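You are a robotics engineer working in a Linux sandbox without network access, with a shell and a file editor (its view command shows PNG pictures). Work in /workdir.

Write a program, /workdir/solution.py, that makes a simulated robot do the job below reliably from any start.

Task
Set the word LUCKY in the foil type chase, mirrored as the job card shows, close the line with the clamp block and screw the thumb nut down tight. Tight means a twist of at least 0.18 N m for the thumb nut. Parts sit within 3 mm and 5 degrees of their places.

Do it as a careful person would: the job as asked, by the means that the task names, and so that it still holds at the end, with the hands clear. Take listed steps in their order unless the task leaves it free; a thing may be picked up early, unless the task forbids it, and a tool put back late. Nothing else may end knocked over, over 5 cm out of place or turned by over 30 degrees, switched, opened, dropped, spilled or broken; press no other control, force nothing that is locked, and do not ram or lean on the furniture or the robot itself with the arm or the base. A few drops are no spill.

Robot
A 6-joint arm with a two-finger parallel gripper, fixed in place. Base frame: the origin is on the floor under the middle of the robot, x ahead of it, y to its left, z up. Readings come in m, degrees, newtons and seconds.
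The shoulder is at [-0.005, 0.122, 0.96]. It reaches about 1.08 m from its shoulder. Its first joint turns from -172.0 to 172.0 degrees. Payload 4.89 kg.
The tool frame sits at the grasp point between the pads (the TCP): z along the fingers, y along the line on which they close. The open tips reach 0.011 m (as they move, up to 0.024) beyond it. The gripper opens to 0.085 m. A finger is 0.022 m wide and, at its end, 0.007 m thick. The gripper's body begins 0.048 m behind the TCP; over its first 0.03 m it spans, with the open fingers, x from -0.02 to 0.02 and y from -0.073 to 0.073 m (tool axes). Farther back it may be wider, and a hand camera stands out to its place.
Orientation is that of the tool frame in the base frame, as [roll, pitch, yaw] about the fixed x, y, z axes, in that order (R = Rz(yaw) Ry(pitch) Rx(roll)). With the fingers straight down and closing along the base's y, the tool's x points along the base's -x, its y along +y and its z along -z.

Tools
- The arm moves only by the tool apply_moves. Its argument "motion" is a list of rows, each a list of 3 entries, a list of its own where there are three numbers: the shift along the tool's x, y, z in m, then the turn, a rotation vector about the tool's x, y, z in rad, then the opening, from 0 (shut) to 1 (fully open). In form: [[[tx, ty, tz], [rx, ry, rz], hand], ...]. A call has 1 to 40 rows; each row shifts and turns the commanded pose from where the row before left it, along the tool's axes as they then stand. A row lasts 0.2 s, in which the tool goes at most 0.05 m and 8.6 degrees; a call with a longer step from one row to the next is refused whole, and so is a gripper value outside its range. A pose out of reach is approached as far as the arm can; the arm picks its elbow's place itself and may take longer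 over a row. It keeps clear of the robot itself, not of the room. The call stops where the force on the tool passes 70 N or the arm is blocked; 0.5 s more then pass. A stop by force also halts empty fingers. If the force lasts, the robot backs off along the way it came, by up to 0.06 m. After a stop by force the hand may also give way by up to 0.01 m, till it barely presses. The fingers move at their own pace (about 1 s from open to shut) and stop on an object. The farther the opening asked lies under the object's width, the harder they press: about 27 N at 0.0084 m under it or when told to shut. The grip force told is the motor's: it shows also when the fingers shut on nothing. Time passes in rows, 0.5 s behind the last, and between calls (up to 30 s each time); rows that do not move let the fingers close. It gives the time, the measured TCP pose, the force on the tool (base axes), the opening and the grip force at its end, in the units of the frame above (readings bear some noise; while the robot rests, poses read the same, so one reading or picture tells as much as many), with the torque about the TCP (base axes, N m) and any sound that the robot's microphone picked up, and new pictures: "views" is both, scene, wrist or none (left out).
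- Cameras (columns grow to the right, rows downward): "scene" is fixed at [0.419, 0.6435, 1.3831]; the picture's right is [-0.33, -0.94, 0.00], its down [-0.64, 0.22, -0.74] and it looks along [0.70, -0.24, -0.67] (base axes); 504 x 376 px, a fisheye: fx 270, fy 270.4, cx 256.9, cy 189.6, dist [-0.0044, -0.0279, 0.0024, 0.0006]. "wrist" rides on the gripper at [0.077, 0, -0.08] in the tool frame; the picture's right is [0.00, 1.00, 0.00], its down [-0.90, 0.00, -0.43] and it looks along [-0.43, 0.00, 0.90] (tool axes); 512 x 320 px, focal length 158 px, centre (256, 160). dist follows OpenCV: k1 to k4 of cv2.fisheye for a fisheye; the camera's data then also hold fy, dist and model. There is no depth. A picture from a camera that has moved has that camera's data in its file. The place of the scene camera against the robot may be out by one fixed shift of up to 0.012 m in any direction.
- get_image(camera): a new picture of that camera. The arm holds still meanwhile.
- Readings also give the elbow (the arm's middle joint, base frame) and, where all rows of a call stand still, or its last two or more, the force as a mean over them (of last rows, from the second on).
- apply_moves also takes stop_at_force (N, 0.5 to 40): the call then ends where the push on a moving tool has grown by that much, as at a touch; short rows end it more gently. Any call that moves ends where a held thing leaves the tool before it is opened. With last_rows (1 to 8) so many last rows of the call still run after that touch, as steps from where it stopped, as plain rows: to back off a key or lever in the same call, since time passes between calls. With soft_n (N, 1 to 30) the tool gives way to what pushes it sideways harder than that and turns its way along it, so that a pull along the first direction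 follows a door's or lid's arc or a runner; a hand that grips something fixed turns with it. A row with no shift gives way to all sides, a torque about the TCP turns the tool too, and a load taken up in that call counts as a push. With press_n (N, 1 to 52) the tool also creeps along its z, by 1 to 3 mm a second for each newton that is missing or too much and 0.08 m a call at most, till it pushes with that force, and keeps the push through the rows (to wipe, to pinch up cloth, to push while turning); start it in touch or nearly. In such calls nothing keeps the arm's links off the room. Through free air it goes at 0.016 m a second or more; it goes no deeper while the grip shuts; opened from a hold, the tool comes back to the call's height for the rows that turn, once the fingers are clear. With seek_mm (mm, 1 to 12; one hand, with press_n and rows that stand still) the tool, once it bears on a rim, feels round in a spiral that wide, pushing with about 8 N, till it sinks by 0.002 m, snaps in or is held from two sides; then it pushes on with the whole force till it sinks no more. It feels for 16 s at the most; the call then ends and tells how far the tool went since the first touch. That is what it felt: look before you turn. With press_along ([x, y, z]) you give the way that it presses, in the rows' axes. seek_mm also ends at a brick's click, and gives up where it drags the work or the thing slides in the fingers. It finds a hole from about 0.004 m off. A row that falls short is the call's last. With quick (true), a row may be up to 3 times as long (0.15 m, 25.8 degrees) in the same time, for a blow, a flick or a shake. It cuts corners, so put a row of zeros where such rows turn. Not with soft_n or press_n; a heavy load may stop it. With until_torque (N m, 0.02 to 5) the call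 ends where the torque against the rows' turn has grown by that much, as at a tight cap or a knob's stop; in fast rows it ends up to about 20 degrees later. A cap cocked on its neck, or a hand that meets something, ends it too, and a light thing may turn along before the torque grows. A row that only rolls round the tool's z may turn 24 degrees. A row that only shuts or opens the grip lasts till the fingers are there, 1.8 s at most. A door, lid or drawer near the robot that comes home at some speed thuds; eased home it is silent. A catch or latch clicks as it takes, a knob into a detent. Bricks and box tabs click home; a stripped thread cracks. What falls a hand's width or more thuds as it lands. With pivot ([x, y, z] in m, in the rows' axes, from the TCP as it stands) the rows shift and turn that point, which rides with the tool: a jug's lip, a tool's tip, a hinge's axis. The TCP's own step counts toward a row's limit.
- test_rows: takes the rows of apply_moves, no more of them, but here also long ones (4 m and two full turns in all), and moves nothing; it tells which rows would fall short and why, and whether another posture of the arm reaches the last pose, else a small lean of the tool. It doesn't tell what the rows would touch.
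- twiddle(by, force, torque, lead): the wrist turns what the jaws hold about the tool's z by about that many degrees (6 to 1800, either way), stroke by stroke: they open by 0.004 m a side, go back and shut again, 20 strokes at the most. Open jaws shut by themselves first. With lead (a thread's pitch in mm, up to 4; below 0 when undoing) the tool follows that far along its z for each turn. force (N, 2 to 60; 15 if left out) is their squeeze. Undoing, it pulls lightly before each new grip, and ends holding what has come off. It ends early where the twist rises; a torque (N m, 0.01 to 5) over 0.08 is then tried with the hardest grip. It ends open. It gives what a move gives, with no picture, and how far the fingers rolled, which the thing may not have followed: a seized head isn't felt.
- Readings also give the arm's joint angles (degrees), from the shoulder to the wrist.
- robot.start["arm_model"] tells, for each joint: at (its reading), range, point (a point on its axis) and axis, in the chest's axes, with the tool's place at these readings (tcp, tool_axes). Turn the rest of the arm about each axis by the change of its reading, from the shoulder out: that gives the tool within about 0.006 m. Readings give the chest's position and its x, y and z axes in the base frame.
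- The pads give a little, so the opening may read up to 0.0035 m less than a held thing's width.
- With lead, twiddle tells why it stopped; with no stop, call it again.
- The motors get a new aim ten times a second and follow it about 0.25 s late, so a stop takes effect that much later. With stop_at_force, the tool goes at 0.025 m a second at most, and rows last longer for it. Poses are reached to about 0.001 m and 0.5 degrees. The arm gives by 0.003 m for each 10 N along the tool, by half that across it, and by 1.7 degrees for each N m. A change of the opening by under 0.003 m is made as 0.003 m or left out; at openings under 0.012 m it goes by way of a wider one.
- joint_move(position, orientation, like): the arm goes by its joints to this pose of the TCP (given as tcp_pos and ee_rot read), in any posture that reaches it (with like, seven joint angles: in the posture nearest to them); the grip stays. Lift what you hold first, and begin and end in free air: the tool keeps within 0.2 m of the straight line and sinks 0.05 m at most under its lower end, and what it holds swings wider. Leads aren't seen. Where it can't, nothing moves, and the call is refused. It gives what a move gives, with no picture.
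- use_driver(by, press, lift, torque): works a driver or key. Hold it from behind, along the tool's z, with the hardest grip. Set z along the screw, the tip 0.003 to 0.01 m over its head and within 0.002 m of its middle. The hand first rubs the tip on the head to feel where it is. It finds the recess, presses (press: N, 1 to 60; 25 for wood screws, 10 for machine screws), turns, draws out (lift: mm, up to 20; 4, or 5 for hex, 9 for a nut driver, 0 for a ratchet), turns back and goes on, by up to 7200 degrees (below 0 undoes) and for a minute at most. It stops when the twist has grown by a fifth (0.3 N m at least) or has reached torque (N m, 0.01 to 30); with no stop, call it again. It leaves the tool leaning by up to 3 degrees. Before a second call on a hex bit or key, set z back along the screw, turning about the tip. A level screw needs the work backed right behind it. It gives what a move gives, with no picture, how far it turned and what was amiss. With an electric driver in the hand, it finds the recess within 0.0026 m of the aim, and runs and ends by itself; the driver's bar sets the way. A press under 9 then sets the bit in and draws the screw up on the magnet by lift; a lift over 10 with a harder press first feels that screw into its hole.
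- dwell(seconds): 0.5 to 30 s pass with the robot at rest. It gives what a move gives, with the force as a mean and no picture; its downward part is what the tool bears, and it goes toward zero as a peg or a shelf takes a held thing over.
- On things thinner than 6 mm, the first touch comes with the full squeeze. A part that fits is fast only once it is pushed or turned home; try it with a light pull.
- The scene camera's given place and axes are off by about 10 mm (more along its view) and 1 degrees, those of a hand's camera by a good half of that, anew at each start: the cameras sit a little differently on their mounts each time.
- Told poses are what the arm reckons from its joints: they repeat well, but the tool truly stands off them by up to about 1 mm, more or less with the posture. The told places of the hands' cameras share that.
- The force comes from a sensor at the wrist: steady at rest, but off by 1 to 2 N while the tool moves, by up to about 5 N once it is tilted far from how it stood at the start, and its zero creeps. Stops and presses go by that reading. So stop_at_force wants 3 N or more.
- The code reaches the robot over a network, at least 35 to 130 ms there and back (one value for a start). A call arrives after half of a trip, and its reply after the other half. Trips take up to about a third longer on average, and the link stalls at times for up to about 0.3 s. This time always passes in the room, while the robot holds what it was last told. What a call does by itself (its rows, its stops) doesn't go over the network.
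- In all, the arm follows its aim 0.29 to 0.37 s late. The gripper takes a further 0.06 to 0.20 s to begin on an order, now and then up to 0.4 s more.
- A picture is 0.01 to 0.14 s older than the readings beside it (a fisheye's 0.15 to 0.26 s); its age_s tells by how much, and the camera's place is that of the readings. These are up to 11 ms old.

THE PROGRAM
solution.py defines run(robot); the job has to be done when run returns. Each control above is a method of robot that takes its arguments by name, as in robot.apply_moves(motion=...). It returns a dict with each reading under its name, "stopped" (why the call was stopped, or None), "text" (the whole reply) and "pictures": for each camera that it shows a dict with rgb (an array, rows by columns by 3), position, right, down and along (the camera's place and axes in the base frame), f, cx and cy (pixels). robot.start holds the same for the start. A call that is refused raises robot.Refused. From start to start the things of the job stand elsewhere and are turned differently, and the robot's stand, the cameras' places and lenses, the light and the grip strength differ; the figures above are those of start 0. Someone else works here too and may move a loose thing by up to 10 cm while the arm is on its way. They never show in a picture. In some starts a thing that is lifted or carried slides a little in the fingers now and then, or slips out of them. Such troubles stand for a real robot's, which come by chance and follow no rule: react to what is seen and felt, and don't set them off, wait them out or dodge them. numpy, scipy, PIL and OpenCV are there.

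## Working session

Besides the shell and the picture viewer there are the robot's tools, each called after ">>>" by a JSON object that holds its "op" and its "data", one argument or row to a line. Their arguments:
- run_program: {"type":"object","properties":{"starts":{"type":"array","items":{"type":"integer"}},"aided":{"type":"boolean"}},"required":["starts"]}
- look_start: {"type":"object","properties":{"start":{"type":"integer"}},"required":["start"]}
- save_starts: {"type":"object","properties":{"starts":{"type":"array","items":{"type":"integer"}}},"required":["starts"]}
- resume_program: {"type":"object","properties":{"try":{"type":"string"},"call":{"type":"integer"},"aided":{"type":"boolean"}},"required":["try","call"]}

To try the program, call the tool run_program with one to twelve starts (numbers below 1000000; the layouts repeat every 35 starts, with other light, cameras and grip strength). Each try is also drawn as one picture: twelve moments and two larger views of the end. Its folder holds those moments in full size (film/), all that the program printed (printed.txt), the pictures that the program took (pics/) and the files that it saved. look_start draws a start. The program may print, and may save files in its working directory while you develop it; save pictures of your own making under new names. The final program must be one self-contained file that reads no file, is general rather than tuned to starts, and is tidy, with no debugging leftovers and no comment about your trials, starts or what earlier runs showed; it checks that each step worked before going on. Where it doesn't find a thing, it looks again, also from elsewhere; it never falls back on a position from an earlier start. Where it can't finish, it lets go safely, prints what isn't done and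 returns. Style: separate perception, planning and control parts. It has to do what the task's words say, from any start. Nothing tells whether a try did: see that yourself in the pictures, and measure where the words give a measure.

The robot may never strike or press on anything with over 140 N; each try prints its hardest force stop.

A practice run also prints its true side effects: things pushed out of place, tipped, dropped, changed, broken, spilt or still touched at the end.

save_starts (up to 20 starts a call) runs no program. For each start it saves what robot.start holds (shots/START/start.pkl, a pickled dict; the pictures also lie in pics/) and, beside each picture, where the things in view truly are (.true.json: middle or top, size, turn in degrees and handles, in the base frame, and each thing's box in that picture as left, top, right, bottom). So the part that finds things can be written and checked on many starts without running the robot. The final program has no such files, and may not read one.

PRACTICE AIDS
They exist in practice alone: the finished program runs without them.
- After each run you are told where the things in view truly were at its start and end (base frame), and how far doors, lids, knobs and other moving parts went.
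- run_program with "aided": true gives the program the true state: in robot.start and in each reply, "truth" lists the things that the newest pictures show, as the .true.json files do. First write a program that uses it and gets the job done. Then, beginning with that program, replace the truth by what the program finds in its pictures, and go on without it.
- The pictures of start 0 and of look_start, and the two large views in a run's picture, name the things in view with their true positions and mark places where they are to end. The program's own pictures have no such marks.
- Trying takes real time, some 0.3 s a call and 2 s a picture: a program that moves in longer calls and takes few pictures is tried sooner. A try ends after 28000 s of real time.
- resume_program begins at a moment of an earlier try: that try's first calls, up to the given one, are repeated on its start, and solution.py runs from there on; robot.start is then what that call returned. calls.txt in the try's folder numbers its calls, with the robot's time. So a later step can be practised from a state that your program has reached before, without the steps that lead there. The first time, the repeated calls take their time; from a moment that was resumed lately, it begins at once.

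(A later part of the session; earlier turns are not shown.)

View /workdir/tmp/e0.png

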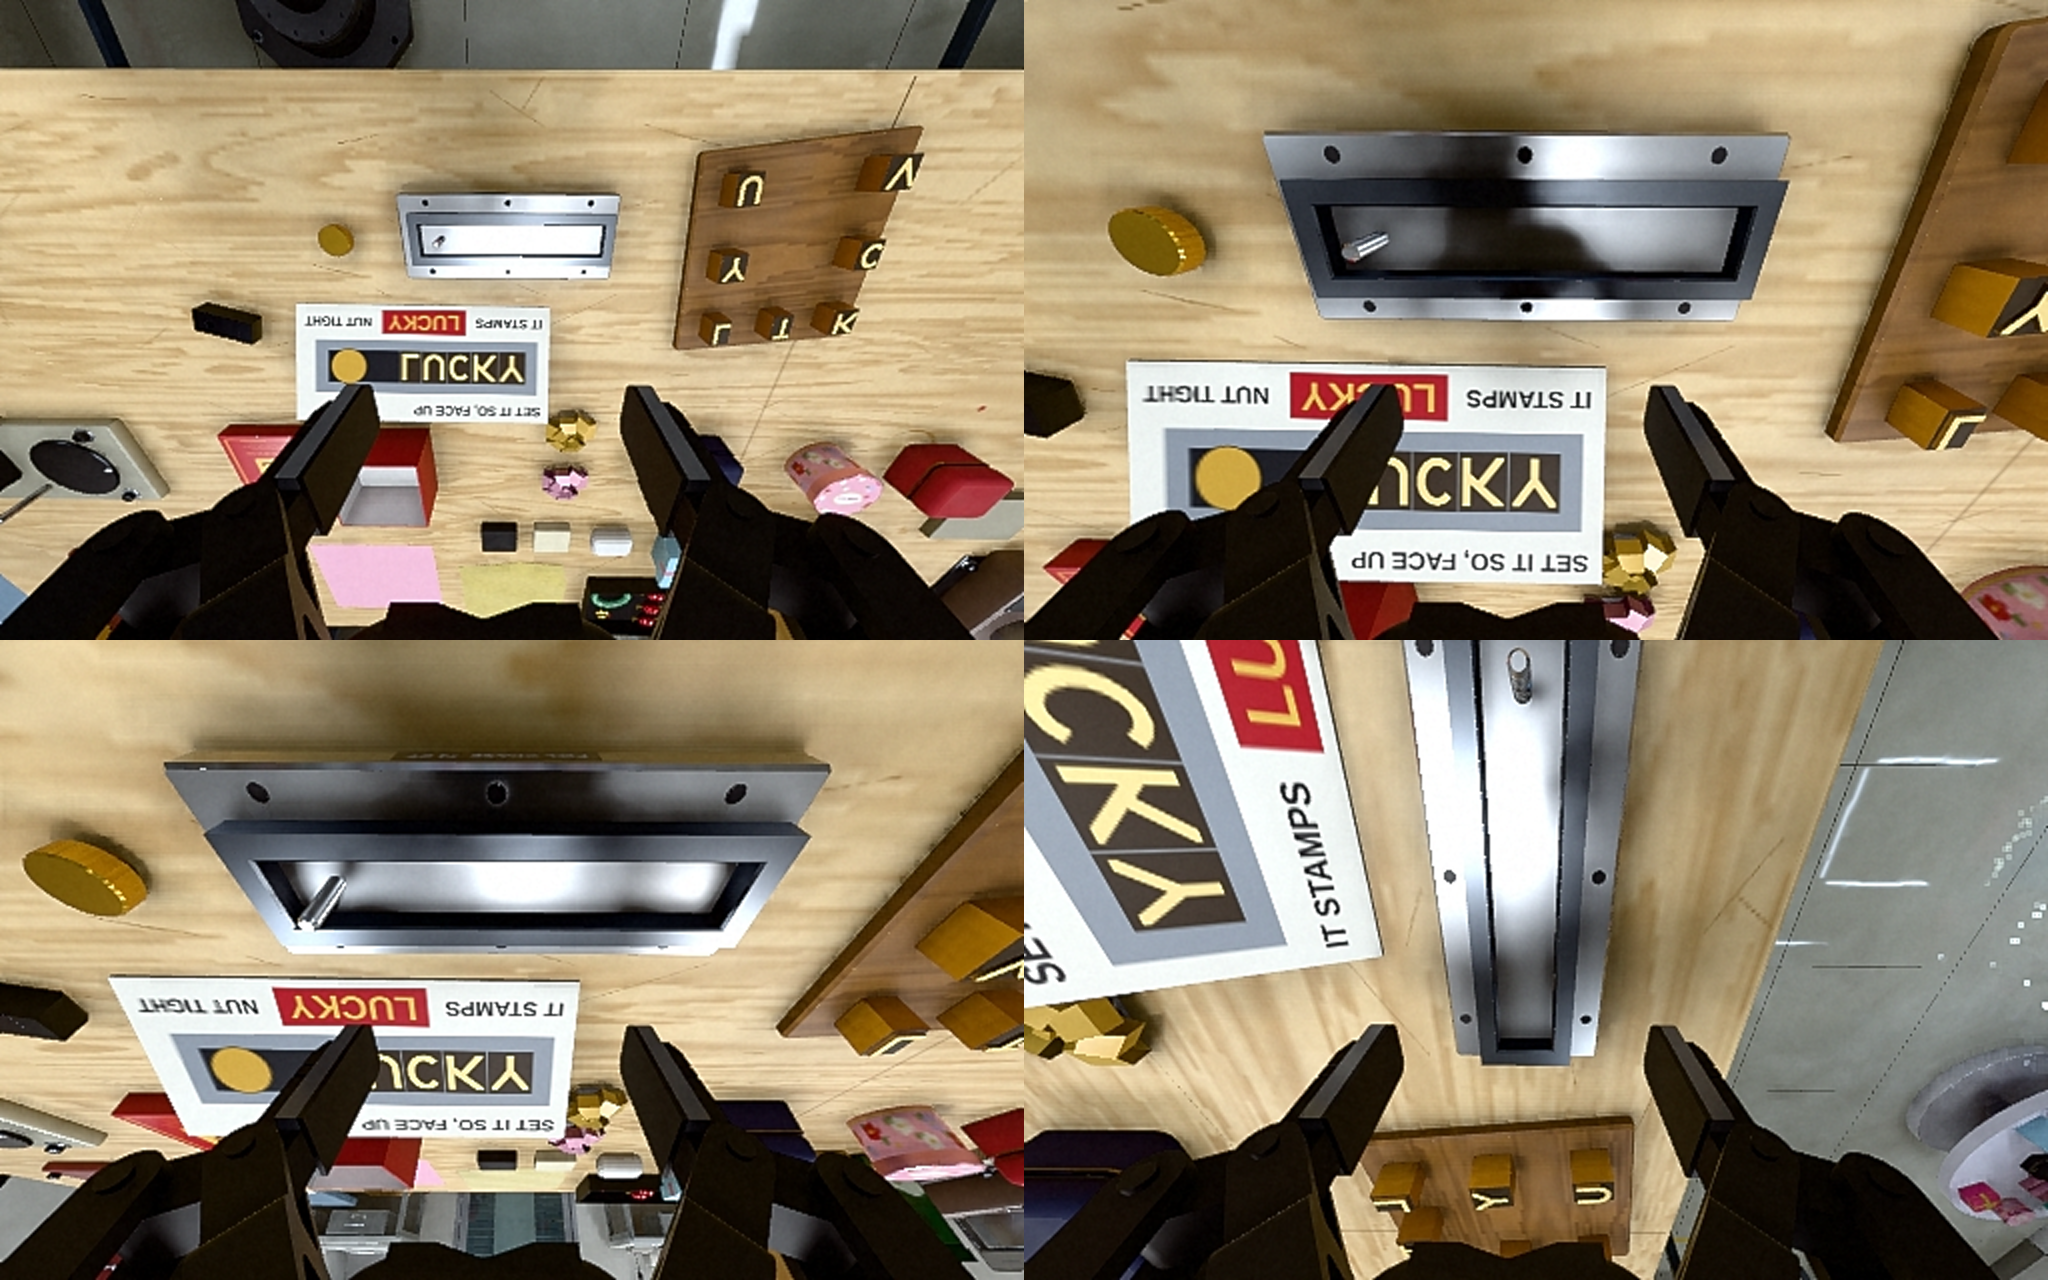

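View /workdir/tmp/e1.png

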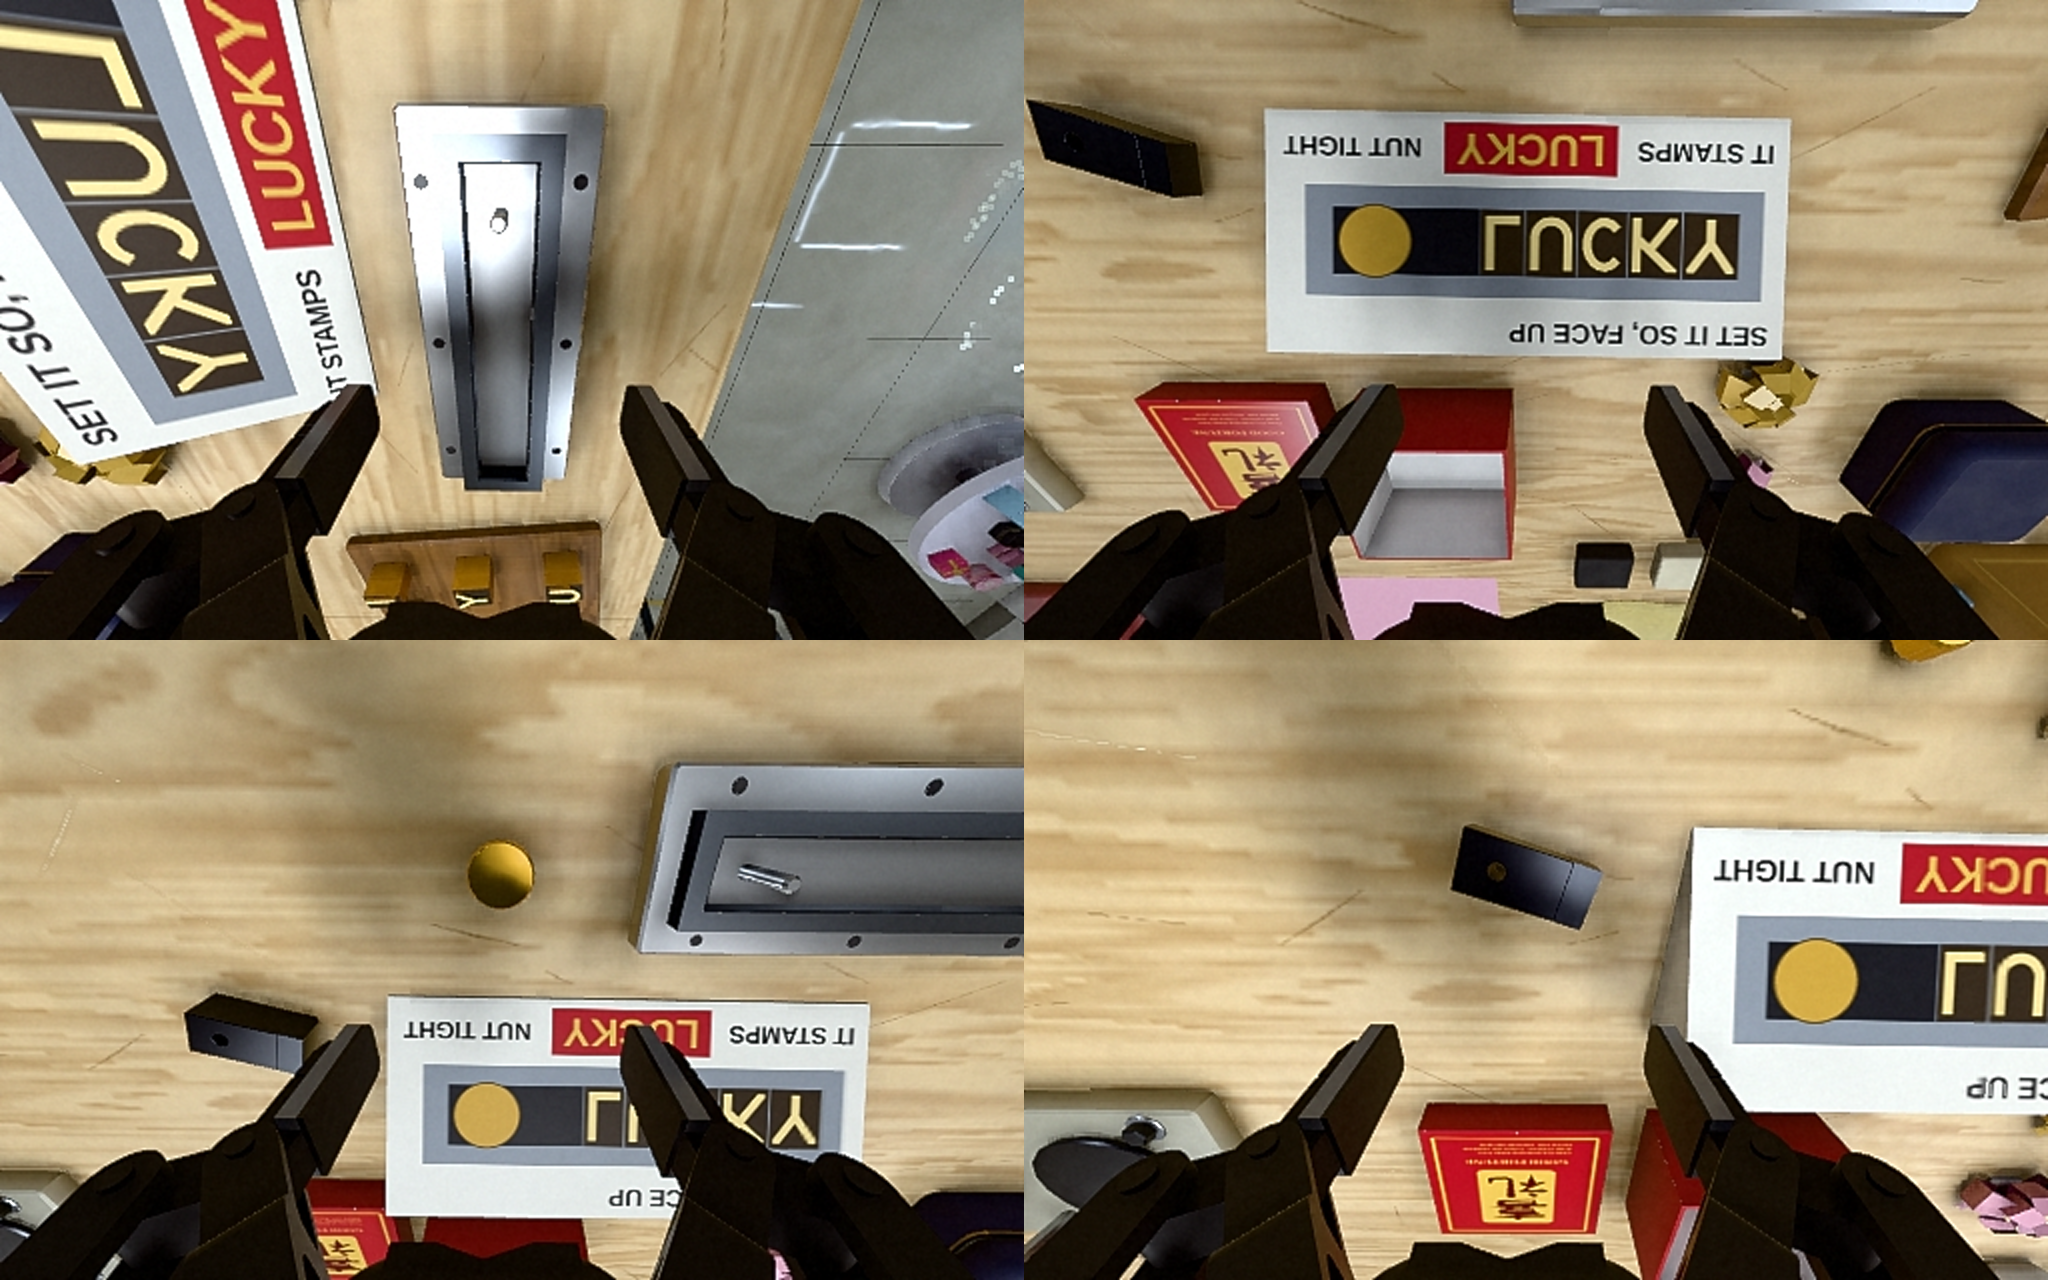

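View /workdir/tmp/e2.png

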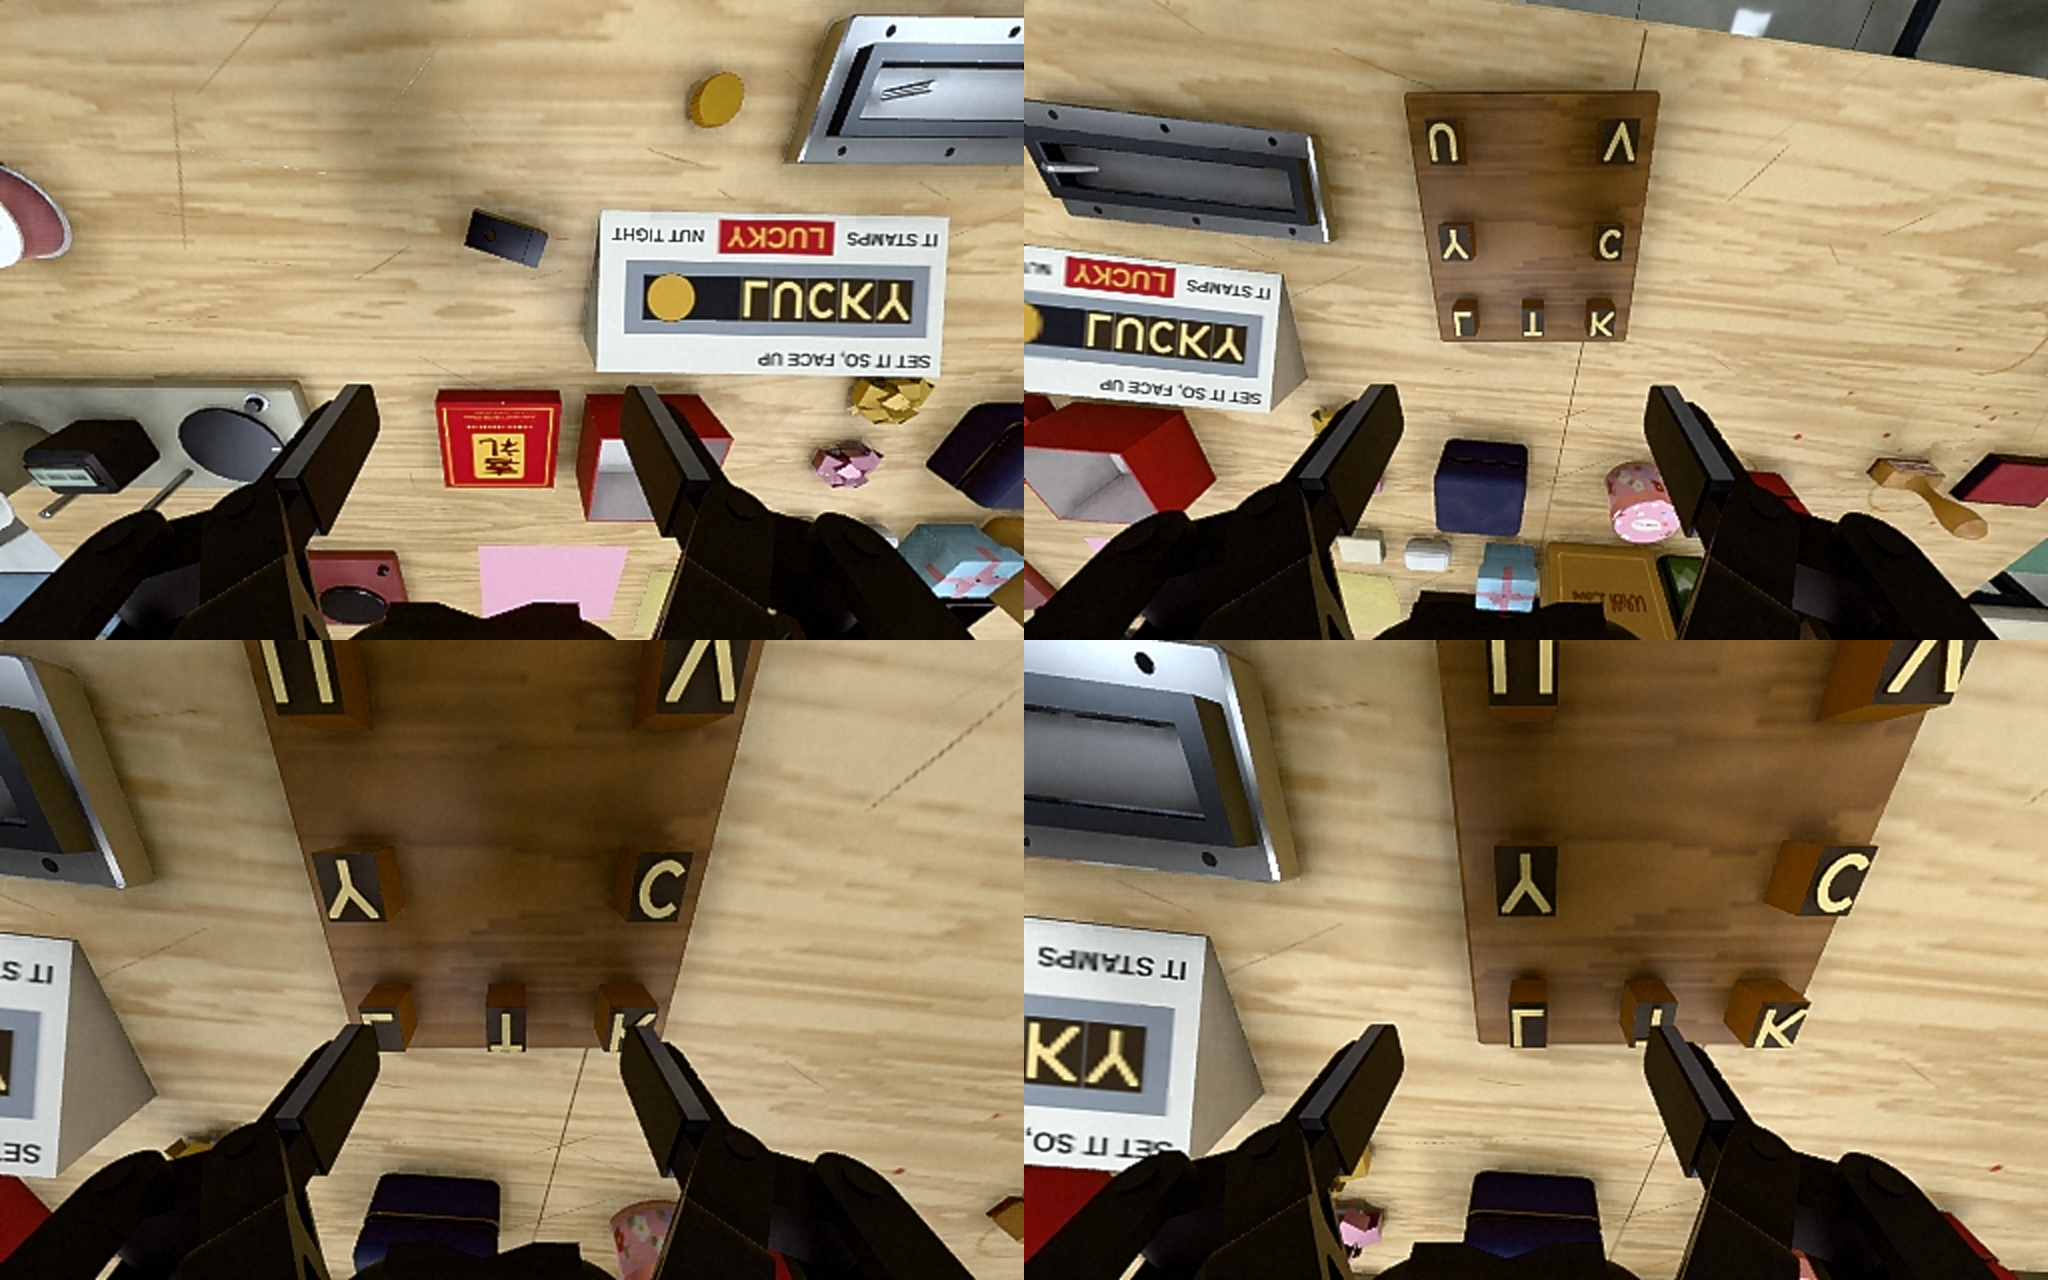

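```bash
cd /workdir; python3 -c "
import pickle, json, numpy as np, cv2
for s in range(35):
    d=pickle.load(open(f'shots/{s}/start.pkl','rb'))
    t={}
    for c in ['scene','wrist']:
        for x in json.load(open(f'shots/{s}/pics/000_{c}.true.json'))['things']: t[x['name']]=x
    def f(n):
        x=t.get(n); return '%-22s'%('-' if x is None else '%.3f %.3f %4.0f'%(x['centre'][0],x['centre'][1],x['yaw']))
    k=t['letter k type']['centre']; u=t['letter u type']['centre']
    far=max(np.hypot(t[f'letter {c} type']['centre'][0]-0.06,t[f'letter {c} type']['centre'][1]) for c in 'lucky')
    print('%2d'%s,'tcp %.2f %.2f %.2f'%tuple(d['tcp_pos']),'| ch',f('type chase'),'brd %.3f %.3f %4.0f'%((k[0]+u[0])/2,(k[1]+u[1])/2,t['letter k type']['yaw']),'blk',f('clamp block'),'nut',f('thumb nut'),'far %.3f'%far, k[2])
"
python3 -c "
import pickle, json, numpy as np, cv2
ims=[]
for s in range(12,36):
    d=pickle.load(open(f'/workdir/shots/{min(s,34)}/start.pkl','rb'))
    b=d['pictures']['wrist']['rgb'].copy(); cv2.putText(b,str(s),(10,30),0,0.8,(0,255,255),2); ims.append(b)
cv2.imwrite('/workdir/tmp/w.png',np.vstack([np.hstack(ims[i:i+4]) for i in range(0,24,4)])[:,:,::-1])
"
```

```text
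 0 tcp 0.33 0.30 1.10 | ch -                      brd 0.873 0.185 -117 blk 0.551 -0.078  -79      nut 0.511 -0.155 -180      far 0.919 0.872
 1 tcp 0.59 -0.18 1.10 | ch 0.693 0.021 -135       brd 0.882 0.188 -129 blk 0.552 -0.245 -152      nut 0.585 -0.092 -138      far 0.927 0.872
 2 tcp 0.28 0.48 1.18 | ch -                      brd 0.778 0.254 -136 blk 0.414 -0.150  -88      nut 0.562 0.144  173       far 0.840 0.872
 3 tcp 0.47 -0.33 1.16 | ch 0.516 -0.226 -135      brd 0.709 -0.083 -135 blk 0.504 -0.118 -149      nut 0.328 -0.423  148      far 0.738 0.872
 4 tcp 0.55 0.29 1.10 | ch 0.622 0.021 -135       brd 0.825 0.162 -124 blk 0.491 -0.116   24      nut -                      far 0.866 0.872
 5 tcp 0.11 -0.46 1.20 | ch 0.355 -0.475  180      brd 0.625 -0.493  172 blk 0.068 -0.411  128      nut 0.202 -0.477 -140      far 0.832 0.872
 6 tcp 0.32 0.32 1.18 | ch -                      brd 0.853 0.293 -146 blk 0.581 -0.099  107      nut 0.485 0.005  167       far 0.916 0.872
 7 tcp 0.55 -0.13 1.15 | ch 0.622 0.092 -135       brd 0.829 0.232 -146 blk 0.393 -0.092   48      nut 0.469 0.050  175       far 0.877 0.872
 8 tcp 0.45 -0.43 1.14 | ch 0.455 -0.475  180      brd 0.713 -0.464  178 blk 0.247 -0.626  -95      nut 0.279 -0.452   15      far 0.884 0.872
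 9 tcp 0.57 0.14 1.13 | ch 0.728 -0.014 -135      brd 0.908 0.155 -128 blk 0.595 -0.109 -147      nut 0.670 0.032  -40       far 0.946 0.872
10 tcp 0.45 0.09 1.20 | ch 0.658 0.127 -135       brd 0.836 0.269 -136 blk 0.636 0.235  180       nut 0.546 0.040 -102       far 0.900 0.872
11 tcp 0.51 -0.23 1.18 | ch -                      brd 0.897 0.187 -135 blk 0.572 -0.004 -113      nut 0.619 -0.185  -89      far 0.940 0.872
12 tcp 0.54 0.02 1.11 | ch 0.622 0.021 -135       brd 0.832 0.187 -145 blk 0.558 0.069   29       nut 0.525 -0.161  180      far 0.870 0.872
13 tcp 0.51 -0.03 1.16 | ch 0.658 -0.014 -135      brd 0.849 0.145 -133 blk 0.489 -0.100  158      nut 0.583 -0.124  -31      far 0.885 0.872
14 tcp 0.57 -0.17 1.18 | ch 0.658 0.056 -135       brd 0.838 0.235 -132 blk 0.536 -0.100   68      nut 0.513 0.009   73       far 0.894 0.872
15 tcp 0.39 -0.23 1.15 | ch 0.455 -0.375  180      brd 0.700 -0.397  159 blk 0.261 -0.306   87      nut 0.477 -0.299 -105      far 0.822 0.872
16 tcp 0.37 0.22 1.14 | ch 0.622 0.092 -135       brd 0.842 0.257 -174 blk 0.496 -0.005 -166      nut 0.556 -0.128  -64      far 0.878 0.872
17 tcp 0.51 -0.24 1.15 | ch -                      brd 0.804 0.247 -141 blk 0.374 -0.095  156      nut 0.468 0.057  101       far 0.860 0.872
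18 tcp 0.55 -0.01 1.11 | ch 0.552 0.021 -135       brd 0.758 0.185 -104 blk 0.376 -0.091  -80      nut 0.470 -0.159  -12      far 0.805 0.872
19 tcp 0.33 0.35 1.12 | ch -                      brd 0.856 0.281 -143 blk 0.527 -0.045 -176      nut 0.477 -0.001  143      far 0.918 0.872
20 tcp 0.37 0.36 1.18 | ch -                      brd 0.790 0.202 -148 blk 0.460 -0.024  -71      nut 0.480 0.077 -153       far 0.831 0.872
21 tcp 0.52 -0.21 1.20 | ch -                      brd 0.896 0.214 -124 blk 0.653 -0.181   57      nut 0.546 -0.112  110      far 0.947 0.872
22 tcp 0.40 -0.22 1.15 | ch -                      brd 0.885 0.178 -128 blk 0.580 -0.198  -50      nut 0.588 -0.074   -1      far 0.928 0.872
23 tcp 0.43 0.19 1.19 | ch 0.622 0.092 -135       brd 0.820 0.244 -121 blk 0.487 0.004   84       nut 0.558 -0.187  -51      far 0.883 0.872
24 tcp 0.42 -0.13 1.10 | ch 0.622 0.021 -135       brd 0.804 0.145 -132 blk 0.477 -0.096  -94      nut 0.437 -0.198 -172      far 0.841 0.872
25 tcp 0.27 0.35 1.15 | ch -                      brd 0.440 0.464   -1 blk 0.978 0.544 -122       nut 0.697 0.339   74       far 0.684 0.872
26 tcp 0.55 -0.32 1.10 | ch -                      brd 0.803 0.231 -132 blk 0.524 -0.130  -70      nut 0.572 0.148   56       far 0.859 0.872
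27 tcp 0.48 -0.31 1.15 | ch -                      brd 0.769 0.247 -130 blk 0.481 -0.066  -77      nut 0.370 -0.060 -140      far 0.832 0.872
28 tcp 0.57 -0.15 1.15 | ch 0.693 0.092 -135       brd 0.877 0.245 -120 blk 0.542 -0.125  161      nut 0.649 -0.127  -94      far 0.937 0.872
29 tcp 0.54 0.09 1.10 | ch 0.658 -0.014 -135      brd 0.847 0.155 -133 blk 0.430 -0.203  133      nut 0.538 -0.193  -62      far 0.885 0.872
30 tcp 0.46 -0.32 1.15 | ch -                      brd 0.809 0.211 -131 blk 0.589 -0.273  109      nut 0.401 -0.150   27      far 0.861 0.872
31 tcp 0.49 0.35 1.11 | ch -                      brd 0.840 0.112 -138 blk 0.554 -0.261  155      nut 0.441 -0.157  106      far 0.870 0.872
32 tcp 0.55 -0.11 1.11 | ch 0.587 0.057 -135       brd 0.755 0.221 -129 blk 0.429 -0.054 -123      nut 0.541 0.122  -69       far 0.812 0.872
33 tcp 0.56 -0.15 1.16 | ch 0.721 -0.050  -45      brd 0.549 0.152  -67 blk 0.790 -0.183  113      nut 0.855 -0.233  132      far 0.585 0.872Traceback (most recent call last):
  File "<string>", line 10, in <module>
    k=t['letter k type']['centre']; u=t['letter u type']['centre']
      ~^^^^^^^^^^^^^^^^^
KeyError: 'letter k type'
```

View /workdir/tmp/w.png

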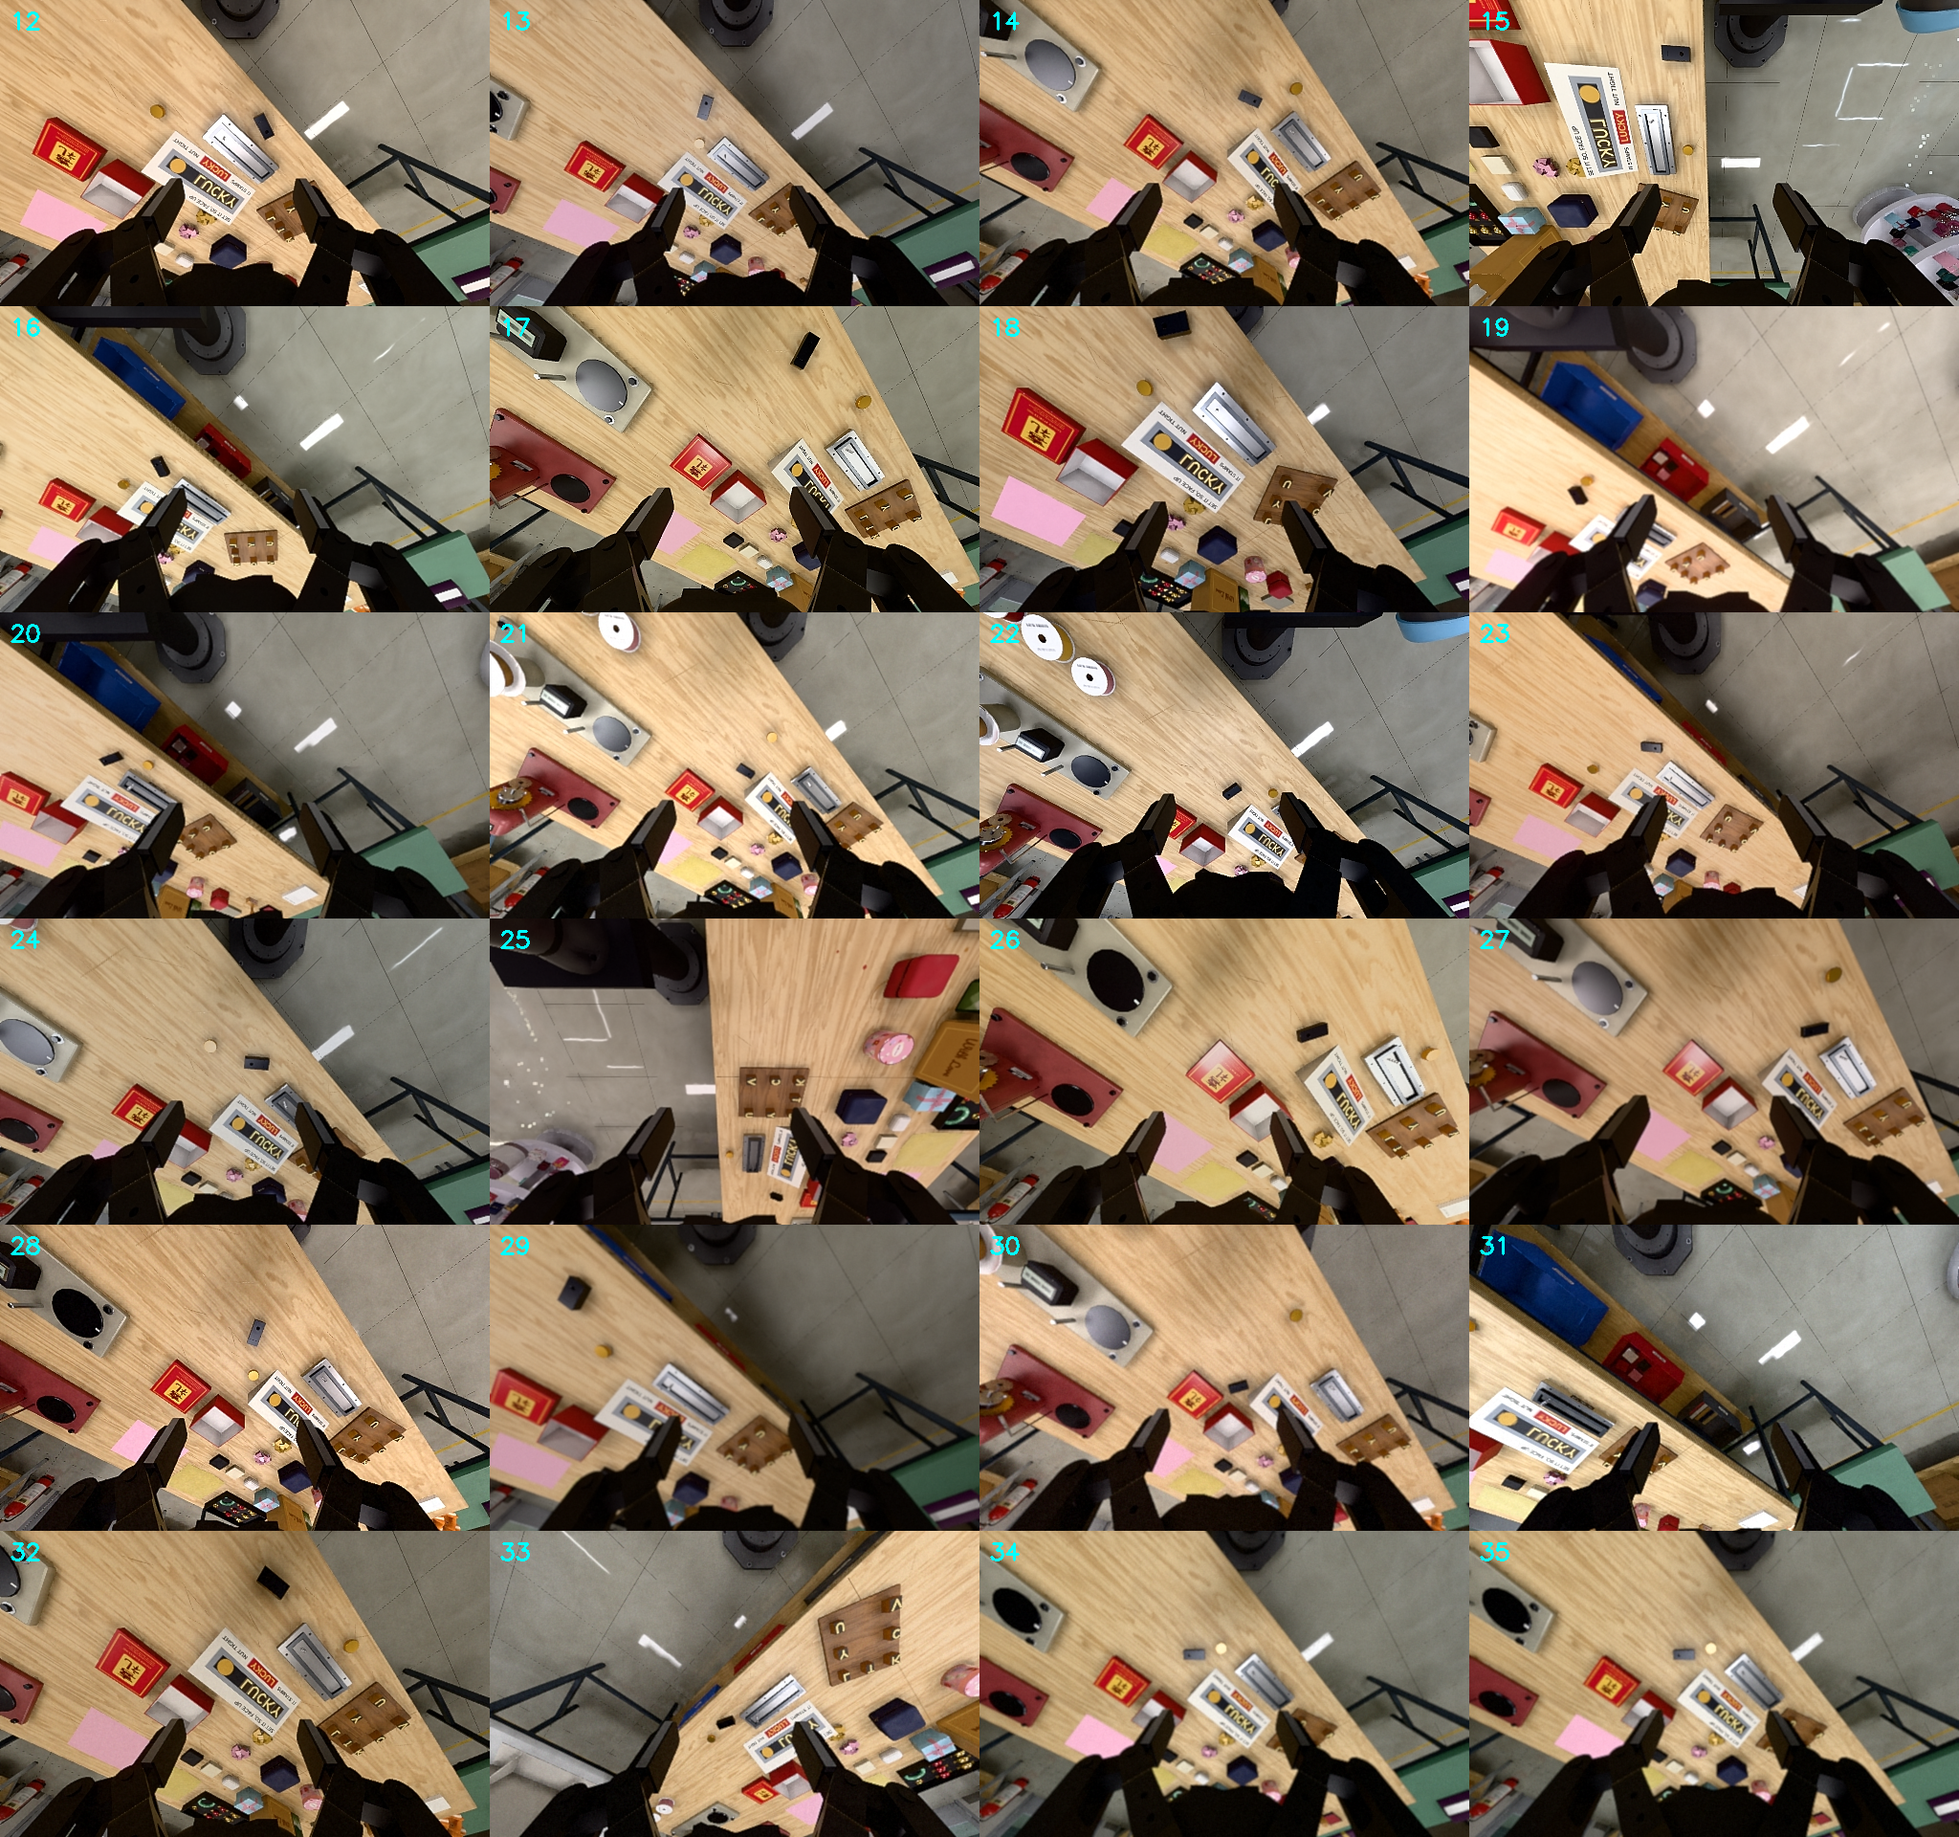

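```bash
cd /workdir; python3 -c "
import pickle, numpy as np
from scipy.spatial.transform import Rotation as Rot
for s in range(35):
    d=pickle.load(open(f'shots/{s}/start.pkl','rb')); w=d['pictures']['wrist']
    R=Rot.from_euler('xyz',d['ee_rot'],degrees=True).as_matrix()
    C=np.column_stack([w['right'],w['down'],w['along']])
    print(s,w['f'],w['cx'],w['cy'],(R.T@(w['position']-d['tcp_pos'])*1000).round(1),Rot.from_matrix(R.T@C).as_euler('zxy',degrees=True).round(2), [k for k in w if k not in ('rgb','position','right','down','along','f','cx','cy','age_s')], d['opening'])
"; cat shots/34/pics/*.true.json | cut -c1-1500
```

```text
0 157.9 256.0 160.0 [ 76.3  -1.4 -79.9] [ 9.003e+01 -4.000e-02 -2.547e+01] [] 0.0851
1 157.9 256.0 160.0 [ 78.4  -0.4 -80.1] [ 8.990e+01 -5.000e-02 -2.553e+01] [] 0.0853
2 157.9 256.0 160.0 [ 77.3  -1.2 -79.6] [ 8.998e+01  6.000e-02 -2.560e+01] [] 0.0851
3 157.9 256.0 160.0 [ 76.2   1.3 -79.7] [ 8.996e+01  6.000e-02 -2.546e+01] [] 0.0852
4 157.9 256.0 160.0 [ 76.4  -1.2 -79.7] [ 9.001e+01 -1.000e-02 -2.543e+01] [] 0.0851
5 157.9 256.0 160.0 [ 77.3  -1.5 -79.6] [ 9.004e+01  2.000e-02 -2.547e+01] [] 0.0852
6 157.9 256.0 160.0 [ 77.2   0.9 -79.9] [ 9.003e+01 -3.000e-02 -2.547e+01] [] 0.0852
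7 157.9 256.0 160.0 [ 76.6  -0.8 -79.8] [ 9.00e+01  5.00e-02 -2.55e+01] [] 0.0851
8 157.9 256.0 160.0 [ 76.5   0.9 -79.7] [ 9.008e+01 -5.000e-02 -2.544e+01] [] 0.0851
9 157.9 256.0 160.0 [ 75.8  -0.6 -79.7] [ 90.03   0.13 -25.51] [] 0.0851
10 157.9 256.0 160.0 [ 75.6  -0.2 -79.8] [ 8.996e+01 -7.000e-02 -2.545e+01] [] 0.0851
11 157.9 256.0 160.0 [ 75.7   0.5 -79.7] [ 9.00e+01  4.00e-02 -2.54e+01] [] 0.0851
12 157.9 256.0 160.0 [ 76.3  -0.5 -79.6] [ 9.000e+01  2.000e-02 -2.559e+01] [] 0.0852
13 157.9 256.0 160.0 [ 76.5   1.1 -79.7] [ 9.001e+01 -5.000e-02 -2.552e+01] [] 0.0852
14 157.9 256.0 160.0 [ 77.5   1.  -79.8] [ 8.999e+01  1.000e-02 -2.546e+01] [] 0.0852
15 157.9 256.0 160.0 [ 78.2   1.1 -79.8] [ 8.999e+01  5.000e-02 -2.552e+01] [] 0.0852
16 157.9 256.0 160.0 [ 76.1   0.4 -79.7] [ 89.96  -0.09 -25.42] [] 0.0851
17 157.9 256.0 160.0 [ 75.5  -0.4 -79.7] [ 8.999e+01 -4.000e-02 -2.553e+01] [] 0.0853
18 157.9 256.0 160.0 [ 76.1   1.4 -79.5] [ 9.006e+01  9.000e-02 -2.547e+01] [] 0.0852
19 157.9 256.0 160.0 [ 77.5   0.7 -80.1] [ 9.005e+01  6.000e-02 -2.544e+01] [] 0.0851
20 157.9 256.0 160.0 [ 78.   -0.1 -79.7] [ 9.000e+01 -2.000e-02 -2.539e+01] [] 0.0853
21 157.9 256.0 160.0 [ 78.   -0.5 -80. ] [ 89.97   0.12 -25.49] [] 0.0851
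22 157.9 256.0 160.0 [ 76.    0.6 -80.1] [ 9.005e+01  3.000e-02 -2.542e+01] [] 0.0851
23 157.9 256.0 160.0 [ 77.4   1.4 -79.7] [ 89.98   0.   -25.5 ] [] 0.0853
24 157.9 256.0 160.0 [ 76.4  -1.4 -80. ] [ 9.002e+01  5.000e-02 -2.546e+01] [] 0.0853
25 157.9 256.0 160.0 [ 75.7   0.2 -79.8] [ 9.002e+01 -2.000e-02 -2.543e+01] [] 0.0852
26 157.9 256.0 160.0 [ 76.1  -0.8 -79.8] [ 90.12   0.   -25.44] [] 0.0851
27 157.9 256.0 160.0 [ 76.8   1.3 -80. ] [ 9.000e+01  2.000e-02 -2.541e+01] [] 0.0853
28 157.9 256.0 160.0 [ 76.2   1.3 -79.7] [ 9.005e+01  3.000e-02 -2.544e+01] [] 0.0852
29 157.9 256.0 160.0 [ 77.9  -1.1 -79.8] [ 90.     0.18 -25.44] [] 0.0853
30 157.9 256.0 160.0 [ 77.1  -1.4 -79.7] [ 90.04   0.   -25.56] [] 0.0851
31 157.9 256.0 160.0 [ 76.    1.3 -79.8] [ 9.013e+01  3.000e-02 -2.553e+01] [] 0.0851
32 157.9 256.0 160.0 [ 76.1   0.5 -80.1] [ 8.997e+01 -5.000e-02 -2.546e+01] [] 0.0852
33 157.9 256.0 160.0 [ 76.3   1.2 -79.8] [ 9.002e+01 -8.000e-02 -2.554e+01] [] 0.0853
34 157.9 256.0 160.0 [ 76.9   1.3 -79.6] [ 90.04  -0.14 -25.55] [] 0.0851
{"time_s": 0.0, "things": [{"name": "letter y type", "centre": [0.84, 0.084, 0.872], "size": [0.022, 0.025, 0.023], "yaw": -116.0, "tilt": 0, "foot_top_z": [0.86, 0.883], "box": [301, 275, 309, 283]}, {"name": "letter c type", "centre": [0.889, 0.185, 0.872], "size": [0.019, 0.025, 0.023], "yaw": -116.0, "tilt": 0, "foot_top_z": [0.86, 0.883], "box": [273, 277, 280, 285]}, {"name": "letter u type", "centre": [0.782, 0.112, 0.872], "size": [0.02, 0.025, 0.023], "yaw": -116.0, "tilt": 0, "foot_top_z": [0.86, 0.883], "box": [304, 285, 312, 294]}, {"name": "letter l type", "centre": [0.897, 0.056, 0.872], "size": [0.017, 0.025, 0.023], "yaw": -116.0, "tilt": 0, "foot_top_z": [0.86, 0.883]}, {"name": "clamp block", "centre": [0.571, -0.215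, 0.859], "size": [0.056, 0.025, 0.019], "yaw": -90.0, "tilt": 0, "foot_top_z": [0.85, 0.869], "box": [395, 283, 409, 296]}, {"name": "thumb nut", "centre": [0.553, -0.143, 0.858], "size": [0.028, 0.028, 0.016], "yaw": 23.0, "tilt": 0, "foot_top_z": [0.85, 0.866], "box": [391, 294, 399, 302]}, {"name": "type chase", "centre": [0.658, -0.014, 0.87], "size": [0.19, 0.075, 0.041], "yaw": -135.0, "tilt": 0, "foot_top_z": [0.85, 0.891], "box": [327, 283, 383, 314]}, {"name": "job card", "centre": [0.743, -0.108, 0.875], "size": [0.26, 0.11, 0.051], "yaw": -136.0, "tilt": 0, "foot_top_z": [0.85, 0.901], "box": [322, 254, 390, 298]}, {"name": "gift box", "centre": [0.757, -0.333, 0.878], "size": [0.11, 0.11, 0.057], "yaw": -135.0, "tilt": 0, "foot_top_z
```

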